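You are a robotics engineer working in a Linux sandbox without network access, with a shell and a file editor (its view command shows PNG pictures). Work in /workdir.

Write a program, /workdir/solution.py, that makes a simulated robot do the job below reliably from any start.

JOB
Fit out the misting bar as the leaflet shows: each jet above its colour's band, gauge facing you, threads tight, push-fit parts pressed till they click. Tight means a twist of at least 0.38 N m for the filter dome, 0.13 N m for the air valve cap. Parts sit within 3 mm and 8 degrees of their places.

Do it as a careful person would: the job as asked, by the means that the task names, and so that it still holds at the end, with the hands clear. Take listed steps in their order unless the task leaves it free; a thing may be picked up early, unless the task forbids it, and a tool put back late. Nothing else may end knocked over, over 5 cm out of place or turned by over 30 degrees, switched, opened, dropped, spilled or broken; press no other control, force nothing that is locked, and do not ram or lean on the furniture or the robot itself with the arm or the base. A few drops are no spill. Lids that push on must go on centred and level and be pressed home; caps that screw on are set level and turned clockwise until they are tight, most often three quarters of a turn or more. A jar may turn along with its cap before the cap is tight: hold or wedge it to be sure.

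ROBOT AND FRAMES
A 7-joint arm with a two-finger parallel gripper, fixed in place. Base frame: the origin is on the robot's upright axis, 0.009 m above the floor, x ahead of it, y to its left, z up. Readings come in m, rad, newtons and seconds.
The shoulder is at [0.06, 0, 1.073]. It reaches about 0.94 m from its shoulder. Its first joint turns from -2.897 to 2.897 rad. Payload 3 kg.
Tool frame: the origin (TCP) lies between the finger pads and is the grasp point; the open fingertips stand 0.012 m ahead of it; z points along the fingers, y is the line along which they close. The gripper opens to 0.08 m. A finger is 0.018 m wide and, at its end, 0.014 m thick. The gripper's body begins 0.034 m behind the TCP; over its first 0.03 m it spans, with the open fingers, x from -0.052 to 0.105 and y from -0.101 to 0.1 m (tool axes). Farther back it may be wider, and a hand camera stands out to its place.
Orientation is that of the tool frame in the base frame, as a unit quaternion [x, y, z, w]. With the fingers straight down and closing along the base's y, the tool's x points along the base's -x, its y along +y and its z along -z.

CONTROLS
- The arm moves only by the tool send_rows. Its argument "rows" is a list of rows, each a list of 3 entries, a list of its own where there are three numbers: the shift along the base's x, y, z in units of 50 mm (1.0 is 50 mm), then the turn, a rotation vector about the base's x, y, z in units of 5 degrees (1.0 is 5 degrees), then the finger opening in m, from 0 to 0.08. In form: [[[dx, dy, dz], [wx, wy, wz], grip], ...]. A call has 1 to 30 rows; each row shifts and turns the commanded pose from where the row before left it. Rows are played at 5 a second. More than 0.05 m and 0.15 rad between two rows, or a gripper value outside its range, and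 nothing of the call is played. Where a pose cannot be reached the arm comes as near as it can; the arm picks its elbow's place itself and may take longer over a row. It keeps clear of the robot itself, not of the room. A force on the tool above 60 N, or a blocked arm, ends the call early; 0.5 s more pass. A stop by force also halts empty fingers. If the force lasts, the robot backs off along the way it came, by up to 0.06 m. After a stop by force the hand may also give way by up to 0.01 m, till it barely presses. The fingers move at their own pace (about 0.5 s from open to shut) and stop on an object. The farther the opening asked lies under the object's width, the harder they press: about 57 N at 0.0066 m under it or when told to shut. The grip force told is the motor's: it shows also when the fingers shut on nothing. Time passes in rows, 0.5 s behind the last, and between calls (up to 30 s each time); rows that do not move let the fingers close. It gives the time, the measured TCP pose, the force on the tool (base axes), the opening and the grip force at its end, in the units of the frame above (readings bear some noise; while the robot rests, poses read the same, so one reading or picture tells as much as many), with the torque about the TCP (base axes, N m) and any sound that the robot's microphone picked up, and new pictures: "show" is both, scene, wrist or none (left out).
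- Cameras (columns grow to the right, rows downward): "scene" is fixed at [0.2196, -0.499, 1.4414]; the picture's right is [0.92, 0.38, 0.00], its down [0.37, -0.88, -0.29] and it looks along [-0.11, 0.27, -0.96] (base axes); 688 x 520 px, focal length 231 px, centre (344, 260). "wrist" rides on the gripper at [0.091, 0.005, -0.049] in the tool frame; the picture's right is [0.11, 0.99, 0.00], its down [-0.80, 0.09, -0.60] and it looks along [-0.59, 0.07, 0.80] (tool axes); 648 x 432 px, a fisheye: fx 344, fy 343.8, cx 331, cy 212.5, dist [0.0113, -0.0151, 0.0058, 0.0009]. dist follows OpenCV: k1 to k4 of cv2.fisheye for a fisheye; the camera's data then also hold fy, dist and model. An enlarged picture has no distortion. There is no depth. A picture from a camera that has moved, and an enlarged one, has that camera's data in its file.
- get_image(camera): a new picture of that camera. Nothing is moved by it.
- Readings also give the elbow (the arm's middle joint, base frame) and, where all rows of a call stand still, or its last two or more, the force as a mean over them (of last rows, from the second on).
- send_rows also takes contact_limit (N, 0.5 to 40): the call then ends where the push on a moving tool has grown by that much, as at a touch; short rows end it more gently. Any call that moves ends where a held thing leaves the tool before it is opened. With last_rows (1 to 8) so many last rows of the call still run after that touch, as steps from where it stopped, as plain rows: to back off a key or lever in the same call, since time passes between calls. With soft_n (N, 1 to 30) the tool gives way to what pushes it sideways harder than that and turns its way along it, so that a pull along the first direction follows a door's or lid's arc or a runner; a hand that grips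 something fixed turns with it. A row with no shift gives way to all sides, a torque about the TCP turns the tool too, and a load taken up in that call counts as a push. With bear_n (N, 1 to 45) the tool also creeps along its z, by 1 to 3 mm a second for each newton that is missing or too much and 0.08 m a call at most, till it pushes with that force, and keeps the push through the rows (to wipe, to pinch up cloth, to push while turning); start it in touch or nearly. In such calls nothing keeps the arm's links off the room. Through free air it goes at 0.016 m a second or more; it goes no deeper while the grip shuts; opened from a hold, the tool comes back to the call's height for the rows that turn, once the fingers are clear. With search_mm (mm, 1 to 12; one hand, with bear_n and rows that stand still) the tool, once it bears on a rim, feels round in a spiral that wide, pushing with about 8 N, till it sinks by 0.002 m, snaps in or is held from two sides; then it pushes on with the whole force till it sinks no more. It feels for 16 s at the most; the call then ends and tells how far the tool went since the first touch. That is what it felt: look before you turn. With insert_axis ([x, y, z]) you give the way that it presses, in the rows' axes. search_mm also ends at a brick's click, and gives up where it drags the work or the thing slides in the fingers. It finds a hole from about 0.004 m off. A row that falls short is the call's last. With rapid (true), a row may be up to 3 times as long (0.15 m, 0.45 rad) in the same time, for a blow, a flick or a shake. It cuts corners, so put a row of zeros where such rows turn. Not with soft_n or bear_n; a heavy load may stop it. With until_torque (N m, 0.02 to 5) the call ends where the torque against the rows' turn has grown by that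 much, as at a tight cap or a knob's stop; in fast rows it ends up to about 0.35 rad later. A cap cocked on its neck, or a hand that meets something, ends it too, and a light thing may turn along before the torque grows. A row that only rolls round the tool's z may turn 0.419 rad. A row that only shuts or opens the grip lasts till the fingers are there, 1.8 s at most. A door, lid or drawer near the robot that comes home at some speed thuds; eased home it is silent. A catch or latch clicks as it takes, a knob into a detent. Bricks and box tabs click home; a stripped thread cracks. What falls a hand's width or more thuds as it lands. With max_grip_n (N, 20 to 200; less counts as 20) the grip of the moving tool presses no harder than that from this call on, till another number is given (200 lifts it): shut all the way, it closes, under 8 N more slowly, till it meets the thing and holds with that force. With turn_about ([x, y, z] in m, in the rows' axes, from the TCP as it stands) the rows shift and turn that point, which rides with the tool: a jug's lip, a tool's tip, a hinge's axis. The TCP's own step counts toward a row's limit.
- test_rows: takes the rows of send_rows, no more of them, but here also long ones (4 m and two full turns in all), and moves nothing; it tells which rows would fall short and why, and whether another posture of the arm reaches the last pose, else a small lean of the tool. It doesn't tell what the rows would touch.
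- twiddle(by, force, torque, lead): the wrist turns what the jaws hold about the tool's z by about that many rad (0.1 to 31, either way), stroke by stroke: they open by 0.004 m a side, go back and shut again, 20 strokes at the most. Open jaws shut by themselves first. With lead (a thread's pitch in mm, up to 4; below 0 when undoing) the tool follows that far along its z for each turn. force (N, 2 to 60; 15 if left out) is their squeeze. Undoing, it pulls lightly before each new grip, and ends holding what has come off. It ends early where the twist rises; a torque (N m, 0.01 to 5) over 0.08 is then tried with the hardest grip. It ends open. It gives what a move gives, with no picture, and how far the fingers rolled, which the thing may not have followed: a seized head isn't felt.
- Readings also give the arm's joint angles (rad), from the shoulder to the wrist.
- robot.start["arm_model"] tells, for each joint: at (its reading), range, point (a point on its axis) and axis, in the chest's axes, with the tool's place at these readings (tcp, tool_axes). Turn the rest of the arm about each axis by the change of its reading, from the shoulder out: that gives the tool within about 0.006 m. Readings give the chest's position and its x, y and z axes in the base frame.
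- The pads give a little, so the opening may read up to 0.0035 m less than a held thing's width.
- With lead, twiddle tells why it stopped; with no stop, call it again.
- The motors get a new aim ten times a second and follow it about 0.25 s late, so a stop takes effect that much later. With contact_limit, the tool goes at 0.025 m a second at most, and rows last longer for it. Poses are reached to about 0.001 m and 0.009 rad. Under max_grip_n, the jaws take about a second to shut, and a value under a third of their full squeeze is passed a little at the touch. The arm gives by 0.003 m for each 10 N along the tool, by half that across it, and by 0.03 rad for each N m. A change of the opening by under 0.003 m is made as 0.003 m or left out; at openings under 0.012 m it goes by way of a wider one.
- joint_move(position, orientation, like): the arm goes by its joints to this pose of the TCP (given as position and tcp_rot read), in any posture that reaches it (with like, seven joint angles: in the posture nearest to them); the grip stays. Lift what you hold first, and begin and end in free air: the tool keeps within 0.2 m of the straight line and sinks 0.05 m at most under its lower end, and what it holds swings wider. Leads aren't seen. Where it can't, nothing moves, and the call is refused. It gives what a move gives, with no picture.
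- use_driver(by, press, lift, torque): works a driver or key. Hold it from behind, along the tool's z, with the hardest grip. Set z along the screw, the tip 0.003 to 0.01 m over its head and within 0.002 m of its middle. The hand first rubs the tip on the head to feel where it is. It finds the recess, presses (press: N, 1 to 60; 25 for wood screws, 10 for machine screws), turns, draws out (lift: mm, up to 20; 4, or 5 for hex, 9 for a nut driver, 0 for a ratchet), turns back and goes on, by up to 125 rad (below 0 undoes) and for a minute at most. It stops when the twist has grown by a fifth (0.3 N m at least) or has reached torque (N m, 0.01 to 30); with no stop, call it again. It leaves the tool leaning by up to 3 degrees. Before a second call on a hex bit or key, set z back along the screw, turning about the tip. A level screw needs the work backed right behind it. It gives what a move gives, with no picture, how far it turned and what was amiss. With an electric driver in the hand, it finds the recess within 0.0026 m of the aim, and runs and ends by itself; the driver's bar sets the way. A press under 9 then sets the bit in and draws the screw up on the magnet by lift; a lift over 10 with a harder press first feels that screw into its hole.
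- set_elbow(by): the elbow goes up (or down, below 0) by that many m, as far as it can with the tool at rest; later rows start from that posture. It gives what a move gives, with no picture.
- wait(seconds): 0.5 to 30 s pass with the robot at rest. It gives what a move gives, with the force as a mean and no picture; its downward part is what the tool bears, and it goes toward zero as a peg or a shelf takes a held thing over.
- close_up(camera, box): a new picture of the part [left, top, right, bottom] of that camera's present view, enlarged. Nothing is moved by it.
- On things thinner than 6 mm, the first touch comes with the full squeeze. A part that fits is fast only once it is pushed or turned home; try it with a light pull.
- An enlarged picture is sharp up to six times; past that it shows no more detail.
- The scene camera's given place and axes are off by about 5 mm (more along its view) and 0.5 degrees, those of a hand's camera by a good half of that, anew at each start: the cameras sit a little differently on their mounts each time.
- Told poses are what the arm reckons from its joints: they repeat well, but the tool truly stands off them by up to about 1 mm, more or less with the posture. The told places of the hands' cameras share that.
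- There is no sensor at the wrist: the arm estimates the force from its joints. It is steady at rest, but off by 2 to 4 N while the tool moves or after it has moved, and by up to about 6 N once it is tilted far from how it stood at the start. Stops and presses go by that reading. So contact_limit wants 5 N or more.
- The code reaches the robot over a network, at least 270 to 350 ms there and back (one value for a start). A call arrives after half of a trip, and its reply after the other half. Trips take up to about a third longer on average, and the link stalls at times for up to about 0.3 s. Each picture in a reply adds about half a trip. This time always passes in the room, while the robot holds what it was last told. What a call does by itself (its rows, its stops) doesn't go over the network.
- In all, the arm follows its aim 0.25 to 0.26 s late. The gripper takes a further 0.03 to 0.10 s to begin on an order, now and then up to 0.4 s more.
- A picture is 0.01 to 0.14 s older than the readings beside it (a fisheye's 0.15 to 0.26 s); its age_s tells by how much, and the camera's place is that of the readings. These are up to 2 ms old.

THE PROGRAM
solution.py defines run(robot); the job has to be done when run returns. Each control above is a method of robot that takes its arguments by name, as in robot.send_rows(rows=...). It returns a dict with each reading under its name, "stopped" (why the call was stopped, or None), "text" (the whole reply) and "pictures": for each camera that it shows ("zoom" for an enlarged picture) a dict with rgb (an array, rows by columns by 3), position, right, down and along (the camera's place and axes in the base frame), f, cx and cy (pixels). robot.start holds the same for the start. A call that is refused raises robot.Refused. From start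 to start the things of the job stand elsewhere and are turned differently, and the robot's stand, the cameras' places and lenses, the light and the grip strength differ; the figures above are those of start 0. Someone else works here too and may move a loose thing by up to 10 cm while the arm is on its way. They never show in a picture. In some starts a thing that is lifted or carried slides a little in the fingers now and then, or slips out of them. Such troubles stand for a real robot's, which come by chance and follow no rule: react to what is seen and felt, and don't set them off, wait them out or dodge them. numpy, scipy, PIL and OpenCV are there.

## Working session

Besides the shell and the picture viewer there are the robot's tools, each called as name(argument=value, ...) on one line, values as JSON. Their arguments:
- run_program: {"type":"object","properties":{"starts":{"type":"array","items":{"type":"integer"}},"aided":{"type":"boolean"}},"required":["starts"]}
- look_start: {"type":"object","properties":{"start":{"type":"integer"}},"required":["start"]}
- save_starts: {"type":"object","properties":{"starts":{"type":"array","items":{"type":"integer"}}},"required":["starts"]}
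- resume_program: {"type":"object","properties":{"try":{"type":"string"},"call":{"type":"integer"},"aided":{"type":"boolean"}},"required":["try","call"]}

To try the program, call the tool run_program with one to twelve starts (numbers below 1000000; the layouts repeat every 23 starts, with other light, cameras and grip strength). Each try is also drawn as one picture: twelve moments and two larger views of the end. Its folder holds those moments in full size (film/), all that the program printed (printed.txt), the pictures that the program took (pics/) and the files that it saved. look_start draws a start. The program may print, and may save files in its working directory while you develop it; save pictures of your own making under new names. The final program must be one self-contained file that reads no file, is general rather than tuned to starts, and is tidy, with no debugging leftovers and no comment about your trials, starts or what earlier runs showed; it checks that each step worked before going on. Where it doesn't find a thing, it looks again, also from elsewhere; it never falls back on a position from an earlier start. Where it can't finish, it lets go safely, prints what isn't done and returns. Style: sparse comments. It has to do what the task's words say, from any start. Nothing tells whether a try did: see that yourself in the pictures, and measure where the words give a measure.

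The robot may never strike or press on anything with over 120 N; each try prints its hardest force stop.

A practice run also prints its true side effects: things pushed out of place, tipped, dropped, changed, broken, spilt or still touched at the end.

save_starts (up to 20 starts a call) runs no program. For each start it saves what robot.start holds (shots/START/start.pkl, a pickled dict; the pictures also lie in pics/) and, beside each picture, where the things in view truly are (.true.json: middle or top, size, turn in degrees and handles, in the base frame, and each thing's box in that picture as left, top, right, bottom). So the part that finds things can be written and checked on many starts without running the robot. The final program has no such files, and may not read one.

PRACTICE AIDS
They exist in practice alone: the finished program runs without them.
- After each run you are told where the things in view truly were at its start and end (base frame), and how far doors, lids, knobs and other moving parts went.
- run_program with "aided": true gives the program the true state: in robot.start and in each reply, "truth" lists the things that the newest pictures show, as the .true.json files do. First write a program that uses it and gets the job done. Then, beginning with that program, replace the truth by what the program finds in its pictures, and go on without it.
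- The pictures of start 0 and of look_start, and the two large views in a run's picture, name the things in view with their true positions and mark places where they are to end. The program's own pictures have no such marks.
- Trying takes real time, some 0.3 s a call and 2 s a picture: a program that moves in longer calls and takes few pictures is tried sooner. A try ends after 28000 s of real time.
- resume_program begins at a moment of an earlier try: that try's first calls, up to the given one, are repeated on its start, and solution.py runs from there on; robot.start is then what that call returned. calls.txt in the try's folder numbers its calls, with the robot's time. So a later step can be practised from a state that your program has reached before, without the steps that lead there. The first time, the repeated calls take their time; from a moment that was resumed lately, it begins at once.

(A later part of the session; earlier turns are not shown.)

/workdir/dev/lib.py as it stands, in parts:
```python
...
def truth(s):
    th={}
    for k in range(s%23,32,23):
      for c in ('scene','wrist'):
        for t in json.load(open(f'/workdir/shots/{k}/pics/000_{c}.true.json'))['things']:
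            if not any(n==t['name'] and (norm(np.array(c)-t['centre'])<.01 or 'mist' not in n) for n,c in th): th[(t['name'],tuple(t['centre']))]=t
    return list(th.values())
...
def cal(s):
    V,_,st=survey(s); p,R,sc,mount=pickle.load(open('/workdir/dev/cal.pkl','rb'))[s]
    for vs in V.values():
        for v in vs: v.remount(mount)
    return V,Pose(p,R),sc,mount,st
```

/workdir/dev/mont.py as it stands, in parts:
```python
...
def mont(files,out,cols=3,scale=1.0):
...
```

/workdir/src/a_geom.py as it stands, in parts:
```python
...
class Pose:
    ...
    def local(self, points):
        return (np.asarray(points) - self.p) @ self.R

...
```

```bash
cd /workdir && cat src/e_bar.py src/f_bench.py
```

```text
def plan_view(view, frame, low, high, cell):
    """The picture as laid flat on the x-y plane of frame, and where it covers that plane."""
    x, y = np.meshgrid(np.arange(low[0], high[0], cell), np.arange(low[1], high[1], cell))
    points = frame(np.stack([x, y, 0 * x], -1))
    uv = view.project(points)
    seen = view.inside(uv, 1) & (unit(points - view.cam.p) @ view.cam.axis > 0.45)
    seen[seen] = ~behind_hand(view, points[seen])
    coarse = cell > 2.5 * (view.cam.p[2] - frame.p[2]) / view.f[0]
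    return sample(view.smooth(1.5 if coarse else 0.8), uv), seen


def spot_bar(view):
    """The best match for the bar (a pale pipe with two black fittings on a grey plate): score and pose."""
    cell, low, high = 4 * MM, np.array([-0.9, 0.25]), (0.9, 1.0)
    best = (0.0, None)
    for yaw in np.radians(np.arange(0, 360, 2.5)):
        frame = Pose(UP * (BENCH_HEIGHT + 0.03), turn(UP * yaw))
        if not plan_view(view, frame, (-0.4, 0.45), (0.4, 0.9), 0.05)[1].any():
            continue
        rgb, seen = plan_view(view, frame, low, high, cell)
        light = np.log(rgb.mean(2) + 10)
        warm = np.log((rgb[..., 0] + 10) / (rgb[..., 2] + 10))
        for scale in (0.94, 1.0, 1.06):
            def mean(image, x, y, length, width):
                dx, dy, w, h = np.round(np.array([x - 60, y, length / 2, width / 2]) * scale * MM / cell).astype(int)
                return np.roll(cv2.blur(image, (2 * w + 1, 2 * h + 1)), (-dy, -dx), (0, 1))

            pipe = np.minimum.reduce([mean(light, x, 0, 105, 14) for x in (-45, 67, 180)])
            side = (mean(light, 67, -28, 330, 10) + mean(light, 67, 28, 330, 10)) / 2
            head, valve = mean(light, -135, 0, 36, 36), mean(light, 260, 0, 18, 24)
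            wood = mean(warm, 67, -85, 330, 40) - mean(warm, 67, 0, 330, 50)
            score = (np.clip(pipe - side + 0.1, 0, 0.6) * np.clip(pipe - head, 0, 1.5) * np.clip(pipe - valve, 0, 1.5)
                     * np.clip(side - head, 0, 0.4) * np.clip(wood, 0, 0.25) * 10
                     * mean(seen.astype(np.float32), 60, 0, 420, 60) ** 4)
            _, top, _, spot = cv2.minMaxLoc(score)
            if top > best[0]:
                x, y = low + np.array(spot) * cell
                best = (top, Pose(frame([x - 60 * MM * scale, y, -0.03]), frame.R))
    return best


def sight_ports(view, bar, scale, radius):
    """The ports that the view shows near their expected places: (view, place on the bar, pixel, distance)."""
    shapes, found = make_shapes(1.0), []
    for name, x, top in [("port", x, PORT_TOP) for x in PORT_X] + [("gauge port", *FIXTURES["gauge port"])]:
        shape, place = shapes[name], np.array([x, 0, top]) * MM
        pose = Pose(view.cam.p + (bar(place * scale) - view.cam.p) / scale)
        if not view.inside(view.project(pose.p), 10 * MM / view.pixel(pose.p)):
            continue
        middle = pose(shape.middle)
        pose = pose.shifted(view.at_height(Hunt(view, shape, middle, radius).best(pose)[1], middle[2]) - middle)
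        pose = pose.shifted(align(lambda d: [(view, shape, pose.shifted(d))], [0.015] * 3, FINE))
        match = Match(view, shape, pose, MM)
        if match.share > 0.8 and match.support().mean() > 0.55:
            found.append((view, place, view.project(pose.p), norm(pose.p - view.cam.p)))
    return found


def sight_notch(view):
    """The dark notch between the shut pads, as a sighting without a place on the bar."""
    point = view.tool(PAD_NOTCH)
    near = np.zeros(view.rgb.shape[:2], np.uint8)
    cv2.circle(near, [int(x) for x in view.project(point)], int(5 * MM / view.pixel(point)), 1, -1)
    darkest, _, spot, _ = cv2.minMaxLoc(view.smooth(3.0).mean(2) / (view.smooth(9.0).mean(2) + 2), near)
    return [(view, None, np.array(spot), 0.1)] if darkest < 0.7 else []


def solve_bar(sightings, rough):
    """The bar's pose and size and the camera's mounting error that agree with the sightings, and their misses."""
    def bar_at(x):
        return Pose(rough.p + x[:3], turn(UP * x[3]) @ rough.R)

    def misses(x):
        rows = []
        for view, place, uv, distance in sightings:
            view.remount(x[5:])
            point = view.tool(PAD_NOTCH) if place is None else bar_at(x)(place * (1 + x[4]))
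            depth = 0 if place is None else norm(point - view.cam.p) - distance * (1 + x[4])
            rows.append(np.append((view.project(point) - uv) * view.pixel(point), 0.1 * depth) / (distance / 0.2) ** 2)
        return np.array(rows)

    prior = np.array([0.03, 0.03, 0.012, 0.1, 0.05] + [0.004] * 3 + [0.006] * 3)
    x, weight = np.zeros(11), np.ones((len(sightings), 1))
    for slack in (8 * MM, 3 * MM, 1.5 * MM, MM, MM):
        x = least_squares(lambda x: np.append(misses(x) * weight / (0.2 * MM), x / prior), x, x_scale=prior).x
        weight = 1 / (1 + (misses(x) ** 2).sum(1, keepdims=True) / slack ** 2)
    return bar_at(x), 1 + x[4], x[5:], np.linalg.norm(misses(x), axis=1)


# ---------------------------------------------------------------- what is on the bench

HUES = {"blue": (222, 25), "green": (138, 25), "orange": (21, 12), "red": (-1, 18), "yellow": (46, 9)}
STOCK = [("float", "yellow"), ("ring", "red"), ("cartridge", "yellow"), ("cap", "red"), ("dome", "black"),
         ("gauge", "grey")] + [("riser", "black"), ("spreader", "grey")] * 4 + [("jet", c) for c in COLOURS]
LYING_PITCH = {"spreader": 0.19, "dome": -0.02}
WORK_AREA = np.array([[-0.56, -0.36], [0.66, 0.26]])
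LEAFLET_LEAN = np.radians(31)


def hsv(rgb):
    return cv2.cvtColor(np.float32(rgb).reshape(1, -1, 3), cv2.COLOR_RGB2HSV)[0].T.reshape((3,) + np.shape(rgb)[:-1])


def ramp(x, zero, one):
    return np.clip((x - zero) / (one - zero), 0, 1)


def warmth(rgb):
    return (rgb[..., 0] - rgb[..., 2]) / (rgb[..., 0] + rgb[..., 2] + 0.05)


class Part:
    def __init__(self, kind, colour, shape):
        self.kind, self.colour, self.shape = kind, colour, shape
        self.name = f"{colour} jet" if kind == "jet" else kind
        self.pose = self.hue = None
        self.fitted = False


class Bench:
    """The bar, the parts and the things round them, as far as they have been seen."""

    def __init__(self, bar, scale, views):
        self.bar, self.mm, self.shapes = bar, MM * scale, make_shapes(scale)
        self.level = bar.p[2]
        self.parts = [Part(kind, colour, self.shapes[kind]) for kind, colour in STOCK]
        self.ports = [Pose(bar(np.array([x, 0, PORT_TOP]) * self.mm), bar.R) for x in PORT_X]
        self.sites = {name: Pose(bar(np.array([x, 0, top]) * self.mm), bar.R) for name, (x, top) in FIXTURES.items()}
        self.rack = self.board = self.leaflet = self.wood = None
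        self.front = WORK_AREA[0, 1]
        rim = np.array([heading(a) for a in np.arange(12) * np.pi / 6]) * 7 * self.mm
        self.white = self.colour_at([(view, port.p + rim) for view in views for port in self.ports])
        self.bands = self.read_bands(views)

    @staticmethod
    def colour_at(spots):
        seen = [sample(view.smooth(0.8), view.project(points))[view.inside(view.project(points), 2)
                                                               & ~behind_hand(view, points)] for view, points in spots]
        return np.median(np.concatenate(seen), 0)

    def read_bands(self, views):
        """The band colour of each port; the light shifts all four hues alike."""
        hues = []
        for port in self.ports:
            spots = [(view, np.array([port.p + (heading(azimuth(view.cam.p - port.p) + a) * 10.8 - UP * 7) * self.mm
                                      for a in np.linspace(-0.7, 0.7, 7)])) for view in views]
            hues.append(hsv(self.colour_at(spots) / self.white)[0])

        def mismatch(order):
            off = wrap(np.radians(np.array(hues) - [HUES[colour][0] for colour in order]))
            return off.var() + 0.1 * off.mean() ** 2

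        return min(permutations(COLOURS), key=mismatch)

    def tint(self, colour):
        """A function that tells, from 0 to 1, how much pixels have that colour."""
        def share(rgb):
            rgb = rgb / self.white
            hue, saturation, value = hsv(rgb)
            if colour in HUES:
                middle, width = HUES[colour]
                pale = 0.28 if middle > 90 else np.clip(hsv(self.wood)[1] + 0.04, 0.42, 0.54)
                off = np.abs((hue - middle + 180) % 360 - 180)
                return ramp(off, width + 3, width - 2) * ramp(saturation, pale, pale + 0.13)
            if colour == "black":
                return ramp((rgb[..., 0] - rgb[..., 2]) / (self.wood[0] - self.wood[2]), 0.5, 0.2) * ramp(value, 0.72, 0.5)
            return ramp(warmth(rgb) / warmth(self.wood), 0.7, 0.1) * ramp(value, 0.35, 0.55)

        return share

    def slabs(self):
        """The flat things on the bench, each as a frame and two corners in it."""
        known = ((self.bar, PLATE), (self.rack, RACK), (self.board, BOARD))
        return [(frame, corners * self.mm) for frame, corners in known if frame]

    def support(self, point):
        tops = [high[2] for frame, (low, high) in self.slabs()
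                if np.all(((frame.local(point) > low) & (frame.local(point) < high))[:2])]
        return self.level + max(tops, default=0)

    def solids(self, *but):
        """The bar's fittings and the parts, as (shape, pose) pairs."""
        return ([(self.shapes["pipe"], self.bar)] + [(self.shapes["port"], port) for port in self.ports]
                + [(self.shapes[name], pose) for name, pose in self.sites.items()]
                + [(part.shape, part.pose) for part in self.parts if part.pose and part not in but])

    def holder(self, part, pose):
        """What hides some of a part that stands in the rack or on the peg."""
        foot = HOLDER_LEVEL.get(part.kind, np.inf) * self.mm + self.level
        if pose.axis[2] < 0.9 or abs(pose.p[2] - foot) > 7 * MM:
            return []
        if part.kind == "ring":
            return [(self.shapes["peg"], Pose([*pose.p[:2], foot]))]
        return [(self.shapes["holder"], Pose([*pose.p[:2], self.level]))]

    def likeness(self, views, part, pose, others):
        """How well the pictures bear out that the part is at that pose, from 0 to 1."""
        slack = ROUGHNESS.get(part.kind, 0.35 * MM)
        matches = [Match(view, part.shape, pose, max(MM, 1.5 * slack), others) for view in views]
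        matches = [m for m in matches if m.share > 0.3 and m.outline.sum() > 7]
        if not matches:
            return 0.0
        tint = self.tint(part.colour)
        inside = [tint(sample(m.view.smooth(0.8), m.uv - max(1.2 * MM / m.pixel, 2) * m.n)).mean() for m in matches]
        edges, weights = [m.support(slack).mean() for m in matches], [m.share ** 2 for m in matches]
        colour = np.average(inside, weights=weights) / (0.45 if part.kind in ("float", "ring", "cap", "jet") else 0.2)
        return np.average(edges, weights=weights) * min(1, colour) * min(1, 0.7 + sum(weights))

    def stances(self, part):
        """The ways in which a part can rest: its rotation, and how high its foot is if it is in its holder."""
        upright = [turn(UP * a) for a in np.arange(12) * np.pi / 12] if part.kind == "gauge" else [np.eye(3)]
        ways = [(R, None) for R in upright if part.kind not in ("riser", "jet")]
        if part.kind in HOLDER_LEVEL:
            ways.append((np.eye(3), HOLDER_LEVEL[part.kind] * self.mm))
        if part.kind in ("cap", "dome", "spreader"):
            ways.append((turn(EX * np.pi), None))
        if part.kind != "ring":
            lying = turn(EY * (np.pi / 2 - LYING_PITCH.get(part.kind, 0))) @ turn(UP * np.pi / 2)
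            count = {"riser": 72, "gauge": 72, "dome": 48, "spreader": 16, "cap": 16}.get(part.kind, 24)
            ways += [(turn(UP * a) @ lying, None) for a in np.arange(count) * 2 * np.pi / count]
        return ways

    def resting(self, view, uv, shape, R, foot):
        middle = R @ shape.middle
        if foot is None:
            height = middle[2] - (shape.points @ R[2]).min()
            height += self.support(view.at_height(uv, self.level + height + 4 * MM))
        else:
            height = self.level + foot + middle[2]
        return Pose(view.at_height(uv, height) - middle, R)

    def recognise(self, view, part, uv, radius, more=()):
        """The likeliest pose of the part within radius of that pixel, with its likeness."""
        shape = part.shape
        point = view.at_height(uv, self.level + shape.reach)
        others = [(s, p) for s, p in self.solids(part)
                  if norm(p(s.middle) - point) < s.reach + shape.reach + radius + 0.06]
        hunt = Hunt(view, shape, point, radius, None if part.colour == "grey" else self.tint(part.colour))
        tries = [(*hunt.best(self.resting(view, uv, shape, *way)), way) for way in self.stances(part)]
        tries.sort(key=lambda t: -t[0])
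        best, spread = (0.0, None), [3 * MM, 3 * MM, 1.5 * MM, 0.06, 0.06, 0.15]
        for score, spot, way in tries[:4] + [t for t in tries[4:] if t[2][0][2, 2] > 0.9][:1]:
            if score < max(0.14, 0.65 * tries[0][0]):
                continue
            start = self.resting(view, spot, shape, *way)
            round_it = others + self.holder(part, start)
            pose = fit([view], shape, start, spread, round_it, (4 * MM,) + FINE)
            likeness = self.likeness([view], part, pose, round_it)
            views = [view] + [v for v in more if v is not view and v.inside(v.project(pose(shape.middle)))]
            if likeness > 0.5 and len(views) > 1:
                pose = fit(views, shape, pose, spread, round_it, (4 * MM,) + FINE)
                likeness = self.likeness(views, part, pose, round_it)
            if likeness > best[0] and abs((pose(shape.middle) - start(shape.middle))[2]) < 0.012:
                best = (likeness, pose)
        return best

    def blobs(self, view, part):
        """Patches of the part's colour and size that no known thing accounts for: (strength, pixel)."""
        step = 3
        uv = np.stack(np.meshgrid(*[np.arange(1, n, step) for n in view.size]), -1)
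        rgb = sample(view.smooth(1.5), uv)
        colour = self.tint(part.colour)(rgb).astype(np.float32)
        if part.colour == "grey":
            colour *= np.minimum(rgb.mean(2) / np.median(rgb), 1.5)
        points = view.at_height(uv, self.level + part.shape.reach)
        on_bar = self.bar.local(points)[..., :2]
        free = np.all((on_bar > (WORK_AREA[0, 0], self.front - 0.012)) & (on_bar < WORK_AREA[1]), -1)
        free[free] = ~behind_hand(view, points[free])
        free = free.astype(np.uint8)
        clouds = [pose(shape.points[::5]) for shape, pose in self.solids() if shape is not self.shapes["peg"]]
        for cloud in clouds + [self.leaflet_face(0.03)]:
            cloud = cloud[unit(cloud - view.cam.p) @ view.cam.axis > 0.3]
            if len(cloud) > 2:
                cv2.fillConvexPoly(free, cv2.convexHull(np.int32(view.project(cloud) / step)), 0)
        free = cv2.erode(free, None)
        size = 0.7 * part.shape.radius / view.pixel(points[len(points) // 2, points.shape[1] // 2]) / step
        colour *= free if part.colour != "grey" else 1
        contrast = cv2.GaussianBlur(colour, (0, 0), size) - cv2.GaussianBlur(colour, (0, 0), 2.5 * size)
        contrast = contrast * free / {"ring": 0.25, "cartridge": 0.5}.get(part.kind, 1)
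        found = []
        while len(found) < 10:
            _, strength, _, spot = cv2.minMaxLoc(contrast)
            if strength < 0.07:
                break
            found.append((strength, uv[spot[::-1]]))
            cv2.circle(contrast, spot, int(2.5 * size) + 2, 0, -1)
        if part.kind == "spreader":  # grey on grey makes no patch
            plate = view.project(self.bar([np.array([x, y, 20]) * self.mm for x in range(-195, 315, 36) for y in (-32, 32)]))
            found += [(0.1, spot) for spot in plate[view.inside(plate, 60)]]
        return found

    def search(self, views, kinds=None, faintest=0.07):
        """Looks in the views for the parts whose place is not known."""
        for weakest, enough in ((0.25, 0.72), (faintest, 0.6)):
            tried = {}
            for part in sorted(self.parts, key=lambda p: SEARCH_ORDER.index(p.kind)):
                if part.pose or (kinds and part.kind not in kinds):
                    continue
                if part.name not in tried:
                    blobs = [(strength * view.centrality(uv), view, uv)
                             for view in views for strength, uv in self.blobs(view, part) if strength > weakest]
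                    tried[part.name] = iter(sorted(blobs, key=lambda b: -b[0])[:120 if part.kind == "spreader" else 25])
                for _, view, uv in tried[part.name]:
                    if any(other.pose and other.name == part.name and view.covers(other, uv) for other in self.parts):
                        continue
                    likeness, pose = self.recognise(view, part, uv, max(part.shape.reach, 0.02), views)
                    if likeness > enough + 0.12 * (part.kind == "spreader") and not self.taken(part, pose):
                        part.pose, part.seen = pose, (likeness, view)
                        break
        self.tell_red_from_orange(views)

    def tell_red_from_orange(self, views):
        jets = [part for part in self.parts if part.name in ("orange jet", "red jet")]
        for jet in jets:
            if jet.pose and jet.hue is None:
                body = jet.pose(jet.shape.points[::7] * [0.6, 0.6, 0.2] + UP * 13 * self.mm)
                jet.hue = wrap(np.radians(hsv(self.colour_at([(view, body) for view in views]) / self.white)[0]))
        orange, red = jets
        if orange.pose and red.pose and orange.hue < red.hue:
            orange.pose, orange.hue, red.pose, red.hue = red.pose, red.hue, orange.pose, orange.hue

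    def taken(self, part, pose):
        middle = pose(part.shape.middle)
        return any(other.pose and other is not part and norm(other.pose(other.shape.middle) - middle) < 0.012
                   for other in self.parts)

    def leaflet_face(self, step):
        if self.leaflet is None:
            return np.zeros((0, 3))
        frame, width = self.leaflet
        x, z = np.meshgrid(np.linspace(0, width, int(width / step) + 2), np.arange(0, 0.38, step))
        return frame(np.stack([x, z * np.tan(LEAFLET_LEAN), z], -1).reshape(-1, 3))

    def map_top(self, views):
        """Finds the colour of the bench top, its front edge and the foot of the leaflet."""
        cell, low, high = 4 * MM, np.array([-0.45, -0.45]), (0.55, 0.32)
        plans = [plan_view(view, self.bar, low, high, cell) for view in views]
        x, y = np.meshgrid(np.arange(low[0], high[0], cell), np.arange(low[1], high[1], cell))
        self.wood = np.median(np.concatenate([rgb[seen & (np.abs(y + 0.08) < 0.15)] for rgb, seen in plans]), 0) / self.white
        seen = np.any([seen for _, seen in plans], 0)
        wood = np.any([seen & (warmth(rgb / self.white) > 0.55 * warmth(self.wood)) for rgb, seen in plans], 0)
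        self.front = y[np.argmax(wood.sum(1) > 0.6 * seen.sum(1) + 10), 0]
        paper = np.float32(np.where(wood, -1, seen & (y > PLATE[1, 1] * self.mm + 0.008)))
        best, middle = 0.7, tuple((np.array([0.06, 0.13]) - low) / cell)
        for yaw in np.arange(-30, 31):
            warp = cv2.getRotationMatrix2D(middle, float(yaw), 1)
            level = cv2.warpAffine(paper, warp, paper.shape[::-1])
            band = cv2.blur(level, (91, 5))
            _, score, _, (u, v) = cv2.minMaxLoc(band[6:] - band[:-6])
            if score > best:
                gaps = np.flatnonzero(np.r_[True, level[v + 4:v + 10, 1:-1].mean(0) < -0.3, True])
                left, right = min(gaps[gaps <= u].max(), u - 45), max(gaps[gaps >= u].min(), u + 45)
                corner = cv2.invertAffineTransform(warp) @ [left, v + 3, 1] * cell + low
                best = score
                self.leaflet = (self.bar * Pose([*corner, 0], turn(UP * np.radians(yaw))), (right - left) * cell)

    def map_holders(self, views):
        """Places the rack by the risers that stand in it, and the ring's board by the hole beside the ring."""
        def standing(kind):
            return [p.pose.p for p in self.parts if p.kind == kind and p.pose and self.holder(p, p.pose)]

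        feet = sorted(standing("riser"), key=lambda p: p @ self.bar.R[:, 0])
        if len(feet) == 4:
            self.rack = Pose([*np.mean(feet, 0)[:2], self.level], turn(UP * azimuth(feet[-1] - feet[0])))
        for foot in standing("ring"):
            def darkness(yaw):
                hole = Pose([*foot[:2], self.level], turn(UP * yaw))(BOARD_HOLE * self.mm)
                rim = np.array([heading(a) for a in np.arange(8) * np.pi / 4]) * self.mm
                spots = [[(view, hole + r * rim) for view in views] for r in (2.5, 12)]
                return np.nan_to_num(self.colour_at(spots[0]).mean() / self.colour_at(spots[1]).mean(), nan=1)

            yaws = np.radians(np.arange(0, 360, 1.5))
            dark = np.array([darkness(yaw) for yaw in yaws])
            yaw = yaws[np.argmin(sum(np.roll(dark, k) for k in range(-2, 3)))]
            self.board = Pose([*foot[:2], self.level], turn(UP * yaw))
            self.sites["peg"] = Pose(self.board(UP * HOLDER_LEVEL["ring"] * self.mm))
```

```bash
cd /workdir && cat src/g_arm.py dev/lib.py dev/e5.py dev/t5.py dev/t2.py dev/x0.py dev/mont.py
```

```text
# ---------------------------------------------------------------- the arm

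FINGERS_DOWN = np.diag([-1.0, 1.0, -1.0])


class Setback(Exception):
    """A step did not work out; it may be tried again."""


def hand_down(yaw, pitch=0.0):
    """Fingers down with the camera looking along yaw; a positive pitch swings the fingers that way too."""
    return turn(UP * yaw) @ turn(-EY * pitch) @ FINGERS_DOWN


class Arm:
    def __init__(self, robot):
        self.robot = robot
        start, model = robot.start, robot.start["arm_model"]
        chest = Pose(start["chest position"], np.array(start["chest axes"]).T)
        self.rest = np.array(model["at"])
        self.limits = np.array(model["range"])
        self.pivots, self.axes = chest(model["point"]), unit(np.array(model["axis"]) @ chest.R.T)
        self.rest_tool = chest * Pose(model["tcp"], np.array(model["tool_axes"]).T)
        self.shoulder = self.pivots[0]
        self.note(start)
        self.aim, self.opening = self.tool, min(self.width, 0.08)
        self.mount = np.zeros(6)
        self.lens = robot.get_image(camera="wrist")["pictures"]["wrist"]
        self.eye = self.tool.inv() * View(self.lens).told

    def note(self, reply):
        self.reply = reply
        self.tool = Pose(reply["position"], Rotation.from_quat(reply["tcp_rot"]).as_matrix())
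        self.joints = np.array(reply["joint angles"])
        self.force, self.torque = np.array(reply["ft_force"]), np.array(reply["torque"])
        self.width = reply["gripper_width"]
        return reply

    def bearing(self, point):
        return azimuth(point - self.shoulder)

    def split(self, pose):
        """A tool pose's roll from the arm's own direction, and its tilt as a rotation vector in the arm's axes."""
        R = turn(-UP * self.bearing(pose.p)) @ pose.R
        tilt = swing(-UP, R[:, 2])
        middle = -self.limits[6].mean()
        return wrap(azimuth(-(tilt.T @ R)[:, 0]) - middle) + middle, rotvec(tilt)

    def between(self, a, b):
        """Poses from a to b, turning the way round that the wrist allows."""
        (roll_a, tilt_a), (roll_b, tilt_b) = self.split(a), self.split(b)
        sweep = abs(roll_b - roll_a) + norm(tilt_b - tilt_a) + abs(wrap(self.bearing(b.p) - self.bearing(a.p)))
        count = int(max(norm(b.p - a.p) / 0.03, sweep / 0.14)) + 1
        poses = []
        for u in np.arange(1, count + 1) / count:
            p = a.p + u * (b.p - a.p)
            poses.append(Pose(p, turn(UP * self.bearing(p)) @ turn(tilt_a + u * (tilt_b - tilt_a))
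                              @ hand_down(roll_a + u * (roll_b - roll_a))))
        return poses

    def forward(self, q):
        link, pivots, axes = Pose(), [], []
        for pivot, axis, change in zip(self.pivots, self.axes, q - self.rest):
            pivots.append(link(pivot))
            axes.append(link.R @ axis)
            R = turn(axis * change)
            link = link * Pose(pivot - R @ pivot, R)
        return link * self.rest_tool, np.array(pivots), np.array(axes)

    def solve(self, pose):
        """Joint angles for a tool pose with the elbow up and some room to every limit, or None."""
        q = np.array([self.bearing(pose.p), 0.6, 0, 1.7, 0, 0.85, -self.split(pose)[0]])
        low, high = self.limits[:, 0] + 0.1, self.limits[:, 1] - 0.1
        low[3] = 0.55
        weight = np.array([1, 1, 0.35, 1, 0.7, 1, 1])
        for _ in range(30):
            q = np.clip(q, low, high)
            tool, pivots, axes = self.forward(q)
            error = np.concatenate([pose.p - tool.p, 0.3 * rotvec(pose.R @ tool.R.T)])
            if norm(error) < 0.5 * MM:
                return q
            J = np.vstack([np.cross(axes, tool.p - pivots).T, 0.3 * axes.T])
            free = weight
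            for _ in range(2):
                step = free ** 2 * (J.T @ np.linalg.solve(J * free ** 2 @ J.T + 1e-5 * np.eye(6), error))
                free = np.where((q + step < low) & (q <= low) | (q + step > high) & (q >= high), 0, free)
            q = q + step * min(1, 0.5 / np.abs(step).max())
        return None

    def rows(self, poses, stride, spin=0.14):
        rows, last = [], self.aim
        for pose in poses:
            shift, swivel = pose.p - last.p, rotvec(pose.R @ last.R.T)
            count = int(max(norm(shift) / stride, norm(swivel) / spin) * 0.999) + 1
            rows += [[(shift / count / 0.05).tolist(), (np.degrees(swivel) / count / 5).tolist(), self.opening]] * count
            last = pose
        return rows

    def move(self, *poses, stride=0.035, spin=0.14, settle=1, **options):
        """Goes through the poses; returns why it was stopped on the way, or None."""
        rows = self.rows(poses + poses[-1:] * settle, stride, spin)
        for i in range(0, len(rows), 30):
            stopped = self.note(self.robot.send_rows(rows=rows[i:i + 30], **options))["stopped"]
            if stopped or "bear_n" in options:
                self.aim = self.tool
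                return stopped
        self.aim = poses[-1]
        return None

    def go(self, *poses, stride=0.035):
        """Moves through free air."""
        far = norm(poses[-1].p - self.tool.p) > 8 * MM
        stopped = self.move(*poses, stride=stride, settle=2)
        miss, twist = self.tool.p - self.aim.p, rotvec(self.tool.R @ self.aim.R.T)
        if far:
            share = 1.0 if norm(miss) > MM else 0.4
            self.aim = Pose(self.aim.p + share * miss, turn(twist * (1.0 if norm(twist) > 0.012 else 0.4)) @ self.aim.R)
        if stopped or norm(miss) > 0.015 or norm(twist) > 0.1:
            raise Setback(f"the arm did not get through ({stopped or 'out of reach'})")

    def grip(self, opening, force=200):
        self.opening = float(np.clip(opening, 0, 0.08))
        self.move(self.aim, max_grip_n=force)
        return self.width

    def camera(self, tool=None):
        """The hand camera as it would stand with the tool at that pose."""
        view = View(self.lens, tool or self.tool, opening=self.width)
        view.told = view.tool * self.eye
        view.remount(self.mount)
        return view

    def aimed_at(self, point, R, distance, ahead=0.0):
        """The tool pose that has the point in the middle of the picture, or that angle further from the fingers."""
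        eye = self.camera(Pose(R=R)).cam
        return Pose(point - eye.p - distance * turn(R[:, 1] * ahead) @ eye.axis, R)

    def picture(self):
        return View(self.robot.get_image(camera="wrist")["pictures"]["wrist"], self.tool, self.mount, self.width)

    def close_up(self, point, radius):
        view = self.camera()
        half = np.clip(np.arctan(radius / norm(point - view.cam.p)) * view.f[0], 50, view.size[1] / 2)
        middle = np.clip(view.project(point), half, view.size - half)
        box = [int(round(x)) for x in (*(middle - half), *(middle + half))]
        return View(self.robot.close_up(camera="wrist", box=box)["pictures"]["zoom"], self.tool, self.mount, self.width)


import pickle,sys,glob,json,time
exec(''.join(open(f).read() for f in sorted(glob.glob('/workdir/src/*.py'))))
from mont import mont
np.set_printoptions(precision=4,suppress=True,linewidth=200)
def draw(view,items,crop=None,others=()):
    im=np.clip(255*(view.rgb/255.)**0.8,0,255).astype(np.uint8).copy(); U=[]
    for sh,po in items:
        m=Match(view,sh,po,0.001,others)
        if not m.count: continue
        for (u,v),s in zip(m.uv,m.support()): cv2.circle(im,(int(u*16),int(v*16)),16,(0,255,0) if s>.5 else (255,0,255),-1,cv2.LINE_AA,4)
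        U.append(m.uv)
    if crop and U:
        U=np.concatenate(U); c=(U.min(0)+U.max(0))/2; h=(U.max(0)-U.min(0)).max()/2*1.4+3
        im=cv2.warpAffine(im,np.array([[1,0,h-c[0]],[0,1,h-c[1]]])*crop/2/h,(crop,crop),flags=cv2.INTER_AREA)
    elif crop: im=cv2.resize(im,(crop,crop))
    return im
def truth(s):
    th={}
    for k in range(s%23,32,23):
      for c in ('scene','wrist'):
        for t in json.load(open(f'/workdir/shots/{k}/pics/000_{c}.true.json'))['things']:
            if not any(n==t['name'] and (norm(np.array(c)-t['centre'])<.01 or 'mist' not in n) for n,c in th): th[(t['name'],tuple(t['centre']))]=t
    return list(th.values())
def undump(d):
    v=View.__new__(View); v.__dict__.update(d); v.cache={}
    for k in('told','cam','tool'): setattr(v,k,None if d[k] is None else Pose(*d[k]))
    return v
def survey(s):
    f=sorted(glob.glob(f'/workdir/runs/*_start{s}/survey.pkl'))[-1]
    D,b,st=pickle.load(open(f,'rb')); V={}
    for n,d in D: V.setdefault(n,[]).append(undump(d))
    return V,Pose(*b),st
def cal(s):
    V,_,st=survey(s); p,R,sc,mount=pickle.load(open('/workdir/dev/cal.pkl','rb'))[s]
    for vs in V.values():
        for v in vs: v.remount(mount)
    return V,Pose(p,R),sc,mount,st
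import pickle
np.set_printoptions(precision=4,suppress=True,linewidth=200)
def dump(v):
    d=dict(v.__dict__); d['cache']={}
    for k in('told','cam','tool'): d[k]=None if d[k] is None else (d[k].p,d[k].R)
    return d
def run(robot):
    A=Arm(robot); D=[]
    def goto(p): A.go(*A.between(A.aim,p))
    def keep(n,v): D.append((n,dump(v))); return v
    b0=A.bearing(A.tool.p); best=(0,None)
    for db in (0,-.7,.7,-1.4,1.4):
        b=b0+db
        goto(Pose(A.shoulder*[1,1,0]+heading(b)*0.55+UP*(BENCH_HEIGHT+.38),hand_down(b,-0.15)))
        c=spot_bar(keep('over',A.picture()))
        if c[0]>best[0]: best=c
        if best[0]>.3: break
    bar=best[1]; yaw=azimuth(bar.R[:,1])
    goto(A.aimed_at(bar([.06,0,.03]),hand_down(yaw,-.1),.36,.15))
    sc,bar2=spot_bar(keep('top',A.picture())); print('bar',db,round(best[0],2),round(sc,2),bar.local(bar2.p)); bar=bar2; yaw=azimuth(bar.R[:,1])
    keep('mid',A.close_up(bar([.06,0,.05]),.24))
    for x in(-.03,.16): keep('mid',A.close_up(bar([x,0,.05]),.14))
    A.grip(0); keep('fingers',A.close_up(A.tool([0,0,.003]),.018)); A.grip(.08)
    for x,dy,pitch,d in((.03,0,-.15,.2),(.1,1.3,0,.19),(.1,-1.3,0,.19),(.16,0,.5,.2)):
        P=bar([x,0,.056]); po=A.aimed_at(P,hand_down(yaw+dy,pitch),d,.0 if pitch<.3 else .35)
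        po.p[2]=max(po.p[2],BENCH_HEIGHT+.15)
        if A.solve(po) is None: print('no cal',x,dy); continue
        goto(po); keep('cal',A.close_up(P,.06))
    for y,xs in((-.17,(.42,.18,-.06,-.3)),(.03,(-.3,-.06,.18,.42))):
        for x in xs:
            P=bar([x,y,0])
            for pitch in np.arange(-.5,.5,.1):
                po=A.aimed_at(P,hand_down(A.bearing(P),pitch),.42,.1)
                if A.solve(po) is not None: break
            else: print('no survey',x,y); continue
            if A.tool.p[2]<po.p[2]-.1: A.go(A.aim.shifted(UP*.1))
            goto(po); keep('survey',A.close_up(P,.2))
    pickle.dump((D,(bar.p,bar.R),robot.start),open('survey.pkl','wb'))
from lib import *
import warnings; warnings.simplefilter('ignore')
KN={'seal ring':'ring','valve float':'float','mesh cartridge':'cartridge','filter dome':'dome','air valve cap':'cap','small pressure gauge':'gauge','mist riser':'riser','mist spreader':'spreader'}
def one(s):
    V,bar,sc,m,st=cal(s); t=time.time()
    B=Bench(bar,sc,V['cal']); B.map_top(V['survey']); B.search(V['survey']); B.map_holders(V['survey']); dt=time.time()-t; bad=[]
    for t in truth(s):
        n=KN.get(t['name'],t['name']); 
        if 'block' in n or 'bar' in n: continue
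        d=[(norm(p.pose(p.shape.middle)-t['centre']),abs(np.degrees(angle(p.pose.axis,UP))-t['tilt'])) for p in B.parts if p.name==n and p.pose]
        if not d or min(d)[0]>.004 or min(d)[1]>7: bad.append((n,np.round(min(d),3).tolist() if d else None))
    L=B.leaflet
    print(s,"%.0fs"%dt,"missing",[p.name for p in B.parts if not p.pose],'bad',bad,'low',[(p.name,round(float(p.seen[0]),2)) for p in B.parts if p.pose and p.seen[0]<.72],flush=True)
    P=lambda p:p and (p.p,p.R)
    pickle.dump(dict(parts=[P(p.pose) for p in B.parts],rack=P(B.rack),board=P(B.board),peg=P(B.sites.get('peg')),leaf=L and (P(L[0]),L[1]),wood=B.wood,front=B.front),open(f'/tmp/bench{s}.pkl','wb'))
    return [draw(p.seen[1],[(p.shape,p.pose)],100) if p.pose else np.zeros((100,100,3),np.uint8) for p in B.parts]
if __name__=='__main__':
    from multiprocessing import Pool
    cv2.setNumThreads(0)
    r=Pool(2).map(one,[int(a) for a in sys.argv[1:]] or range(23),1); mont(sum(r,[]),'/tmp/a.png',18,1)
from lib import *
out={}
for s in range(23):
    V,bar,st=survey(s); t=time.time(); rough=bar; sc=1.0; mount=np.zeros(6); S=[]
    for v in V['mid'][1:]: S+=sight_ports(v,bar,sc,.026)
    n0=len(S); bar,sc,mount,m=solve_bar(S,rough); sc0=sc; ns=[]
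    for v in V['cal']:
        v.remount(mount); f=sight_ports(v,bar,sc,.02); S+=f; ns.append(len(f)); bar,sc,mount,m=solve_bar(S,rough)
    v=V['fingers'][0]; v.remount(mount); S+=sight_notch(v); bar,sc,mount,m=solve_bar(S,rough)
    T=truth(s); tz=np.median([t['foot_top_z'][0] for t in T]); rs=[t['size'][2] for t in T if 'riser' in t['name']]
    print(s,n0,ns,'z %.4f/%.3f'%(bar.p[2],tz),'scale %.3f %.3f/%.3f'%(sc0,sc,np.mean(rs)/.079),(mount*1e3).round(1),'miss %.2f %.2f'%(m.mean()*1e3,m.max()*1e3),'%.1fs'%(time.time()-t))
    out[s]=(bar.p,bar.R,sc,mount)
pickle.dump(out,open('/workdir/dev/cal.pkl','wb'))

np.set_printoptions(precision=4,suppress=True,linewidth=200)
BAR=Pose([0.29933172972701044, 0.6925156340315135, 0.7337099260758274],[[0.8588647940702525, 0.5122023677284815, 0.0], [-0.5122023677284816, 0.8588647940702525, 0.0], [0.0, 0.0, 1.0]]); SC=0.9968616184725748; MOUNT=np.array([0.003948705891383437, 0.0009988298964572558, -0.006704840152609437, 0.0033347567078255247, 0.005887219086237973, -0.0012563300323231398])

SH=make_shapes(SC); TZ=BAR.p[2]; YAW=azimuth(BAR.R[:,1]); NP=[0]
def draw(view,items,name):
    im=np.clip(255*(view.rgb/255.)**0.7,0,255).astype(np.uint8).copy()
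    for sh,po in items:
        m=Match(view,sh,po,0.001,[i for i in items if i[1] is not po])
        if m.count:
            for (u,v),s in zip(m.uv,m.support()): cv2.circle(im,(int(u*16),int(v*16)),16,(0,255,0) if s>.5 else (255,0,255),-1,cv2.LINE_AA,4)
    cv2.imwrite('d%02d_%s.png'%(NP[0],name),im[...,::-1]); NP[0]+=1
class X(Arm):
    def __init__(s,robot):
        Arm.__init__(s,robot); s.mount=MOUNT
    def say(s,n):
        r=s.reply; known=('stopped','text','time','position','tcp_rot','ft_force','torque','gripper_width','grip_force','joint angles','elbow',"joints allow a turn about the tool's z of",'chest position','chest axes','pictures','truth','mean force')
        print(n,'t=%.1f'%r['time'],'bar',(BAR.local(s.tool.p)*1e3).round(1),'F',(s.force@BAR.R).round(1),'T',s.torque.round(2),'w %.1f g %.0f'%(s.width*1e3,r['grip_force']),r['stopped'] or '',{k:v for k,v in r.items() if k not in known} or '')
    def travel(s,po,h=.17):
        z=max(TZ+h,min(po.p[2],s.aim.p[2])); a=s.aim.shifted(UP*max(0,z-s.aim.p[2])); b=po.shifted(UP*max(0,z-po.p[2]))
        s.go(a,*s.between(a,b),po)
    def find(s,kind,po,rad=.012,name=None,others=(),z=1e-3):
        sh=SH[kind]; mid=po(sh.middle); v=s.close_up(mid,sh.reach+rad+.005)
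        po=po.shifted(v.at_height(Hunt(v,sh,mid,rad,None,others).best(po)[1],mid[2])-mid)
        po=po.shifted(align(lambda d:[(v,sh,po.shifted(d))],[.005,.005,z],FINE,others))
        print(' found',kind,(BAR.local(po.p)*1e3).round(1),round(Match(v,sh,po,MM,others).support().mean(),2)); draw(v,[(sh,po)],name or kind); return po
    def inhand(s,kind,hold,prior=(.002,.0005,.002,.02,.05)):
        sh=SH[kind]; v=s.close_up((s.tool*hold)(sh.middle),sh.reach+.012)
        f=lambda x: Pose(x[:3],turn([x[3],x[4],0]))*hold
        x=align(lambda x:[(v,sh,s.tool*f(x))],prior,(.003,)+FINE); print(' inhand',kind,(x[:3]*1e3).round(2),np.degrees(x[3:]).round(1),round(Match(v,sh,s.tool*f(x),MM).support().mean(),2))
        draw(v,[(sh,s.tool*f(x))],'hand_'+kind); return f(x)
    def still(s,n,**k):
        s.note(s.robot.send_rows(rows=[[[0,0,0],[0,0,0],s.opening]]*n,**k)); s.aim=s.tool
def site(x,z): return Pose(BAR(np.array([x,0,z])*MM*SC))
import sys,numpy as np
from PIL import Image,ImageDraw
def mont(files,out,cols=3,scale=1.0):
    ims=[Image.open(f).convert('RGB') if isinstance(f,str) else Image.fromarray(f) for f in files]
    ims=[i.resize((int(i.width*scale),int(i.height*scale)),Image.LANCZOS) for i in ims]
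    w=max(i.width for i in ims);h=max(i.height for i in ims)
    r=(len(ims)+cols-1)//cols
    M=Image.new('RGB',(w*cols,h*r))
    for k,i in enumerate(ims):
        M.paste(i,((k%cols)*w,(k//cols)*h))
        ImageDraw.Draw(M).text(((k%cols)*w+3,(k//cols)*h+3),files[k][-34:] if isinstance(files[k],str) else str(k),fill=(255,255,0))
    M.save(out)
if __name__=='__main__':
    mont(sys.argv[4:],sys.argv[1],int(sys.argv[2]),float(sys.argv[3]))
```

```bash
cd /workdir/dev && cat > /tmp/v.py <<'E'
import sys; sys.path.insert(0,'/workdir/dev')
from lib import *
V,bar,sc,m,st=cal(12)
mont([v.rgb for v in V['survey']],'/tmp/a.png',4,.62)
print(m,sc)
for t in truth(12): print(t['name'],(bar.local(t['centre'])*1e3).round(),t.get('tilt'))
E
python /tmp/v.py
```

```text
[ 0.0021  0.0026 -0.0035 -0.0037 -0.0016  0.001 ] 0.9631165936345496
seal ring [-174. -191.   26.] 0
valve float [220. -78.  17.] 0
mesh cartridge [-318. -102.   29.] 0
filter dome [-61. -91.  24.] 91
air valve cap [368.  11.  12.] 0
small pressure gauge [-225. -114.   11.] 90
mist riser [ 144. -168.   43.] 0
mist riser [ 202. -163.   43.] 0
mist riser [ 259. -158.   43.] 0
mist riser [ 316. -152.   43.] 0
blue jet [ 208. -224.   22.] 0
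orange jet [ -19. -200.    8.] 90
green jet [  59. -117.    8.] 90
red jet [ 420. -179.    8.] 90
mist spreader [ -13. -254.    9.] 0
mist spreader [  88. -190.    9.] 0
```

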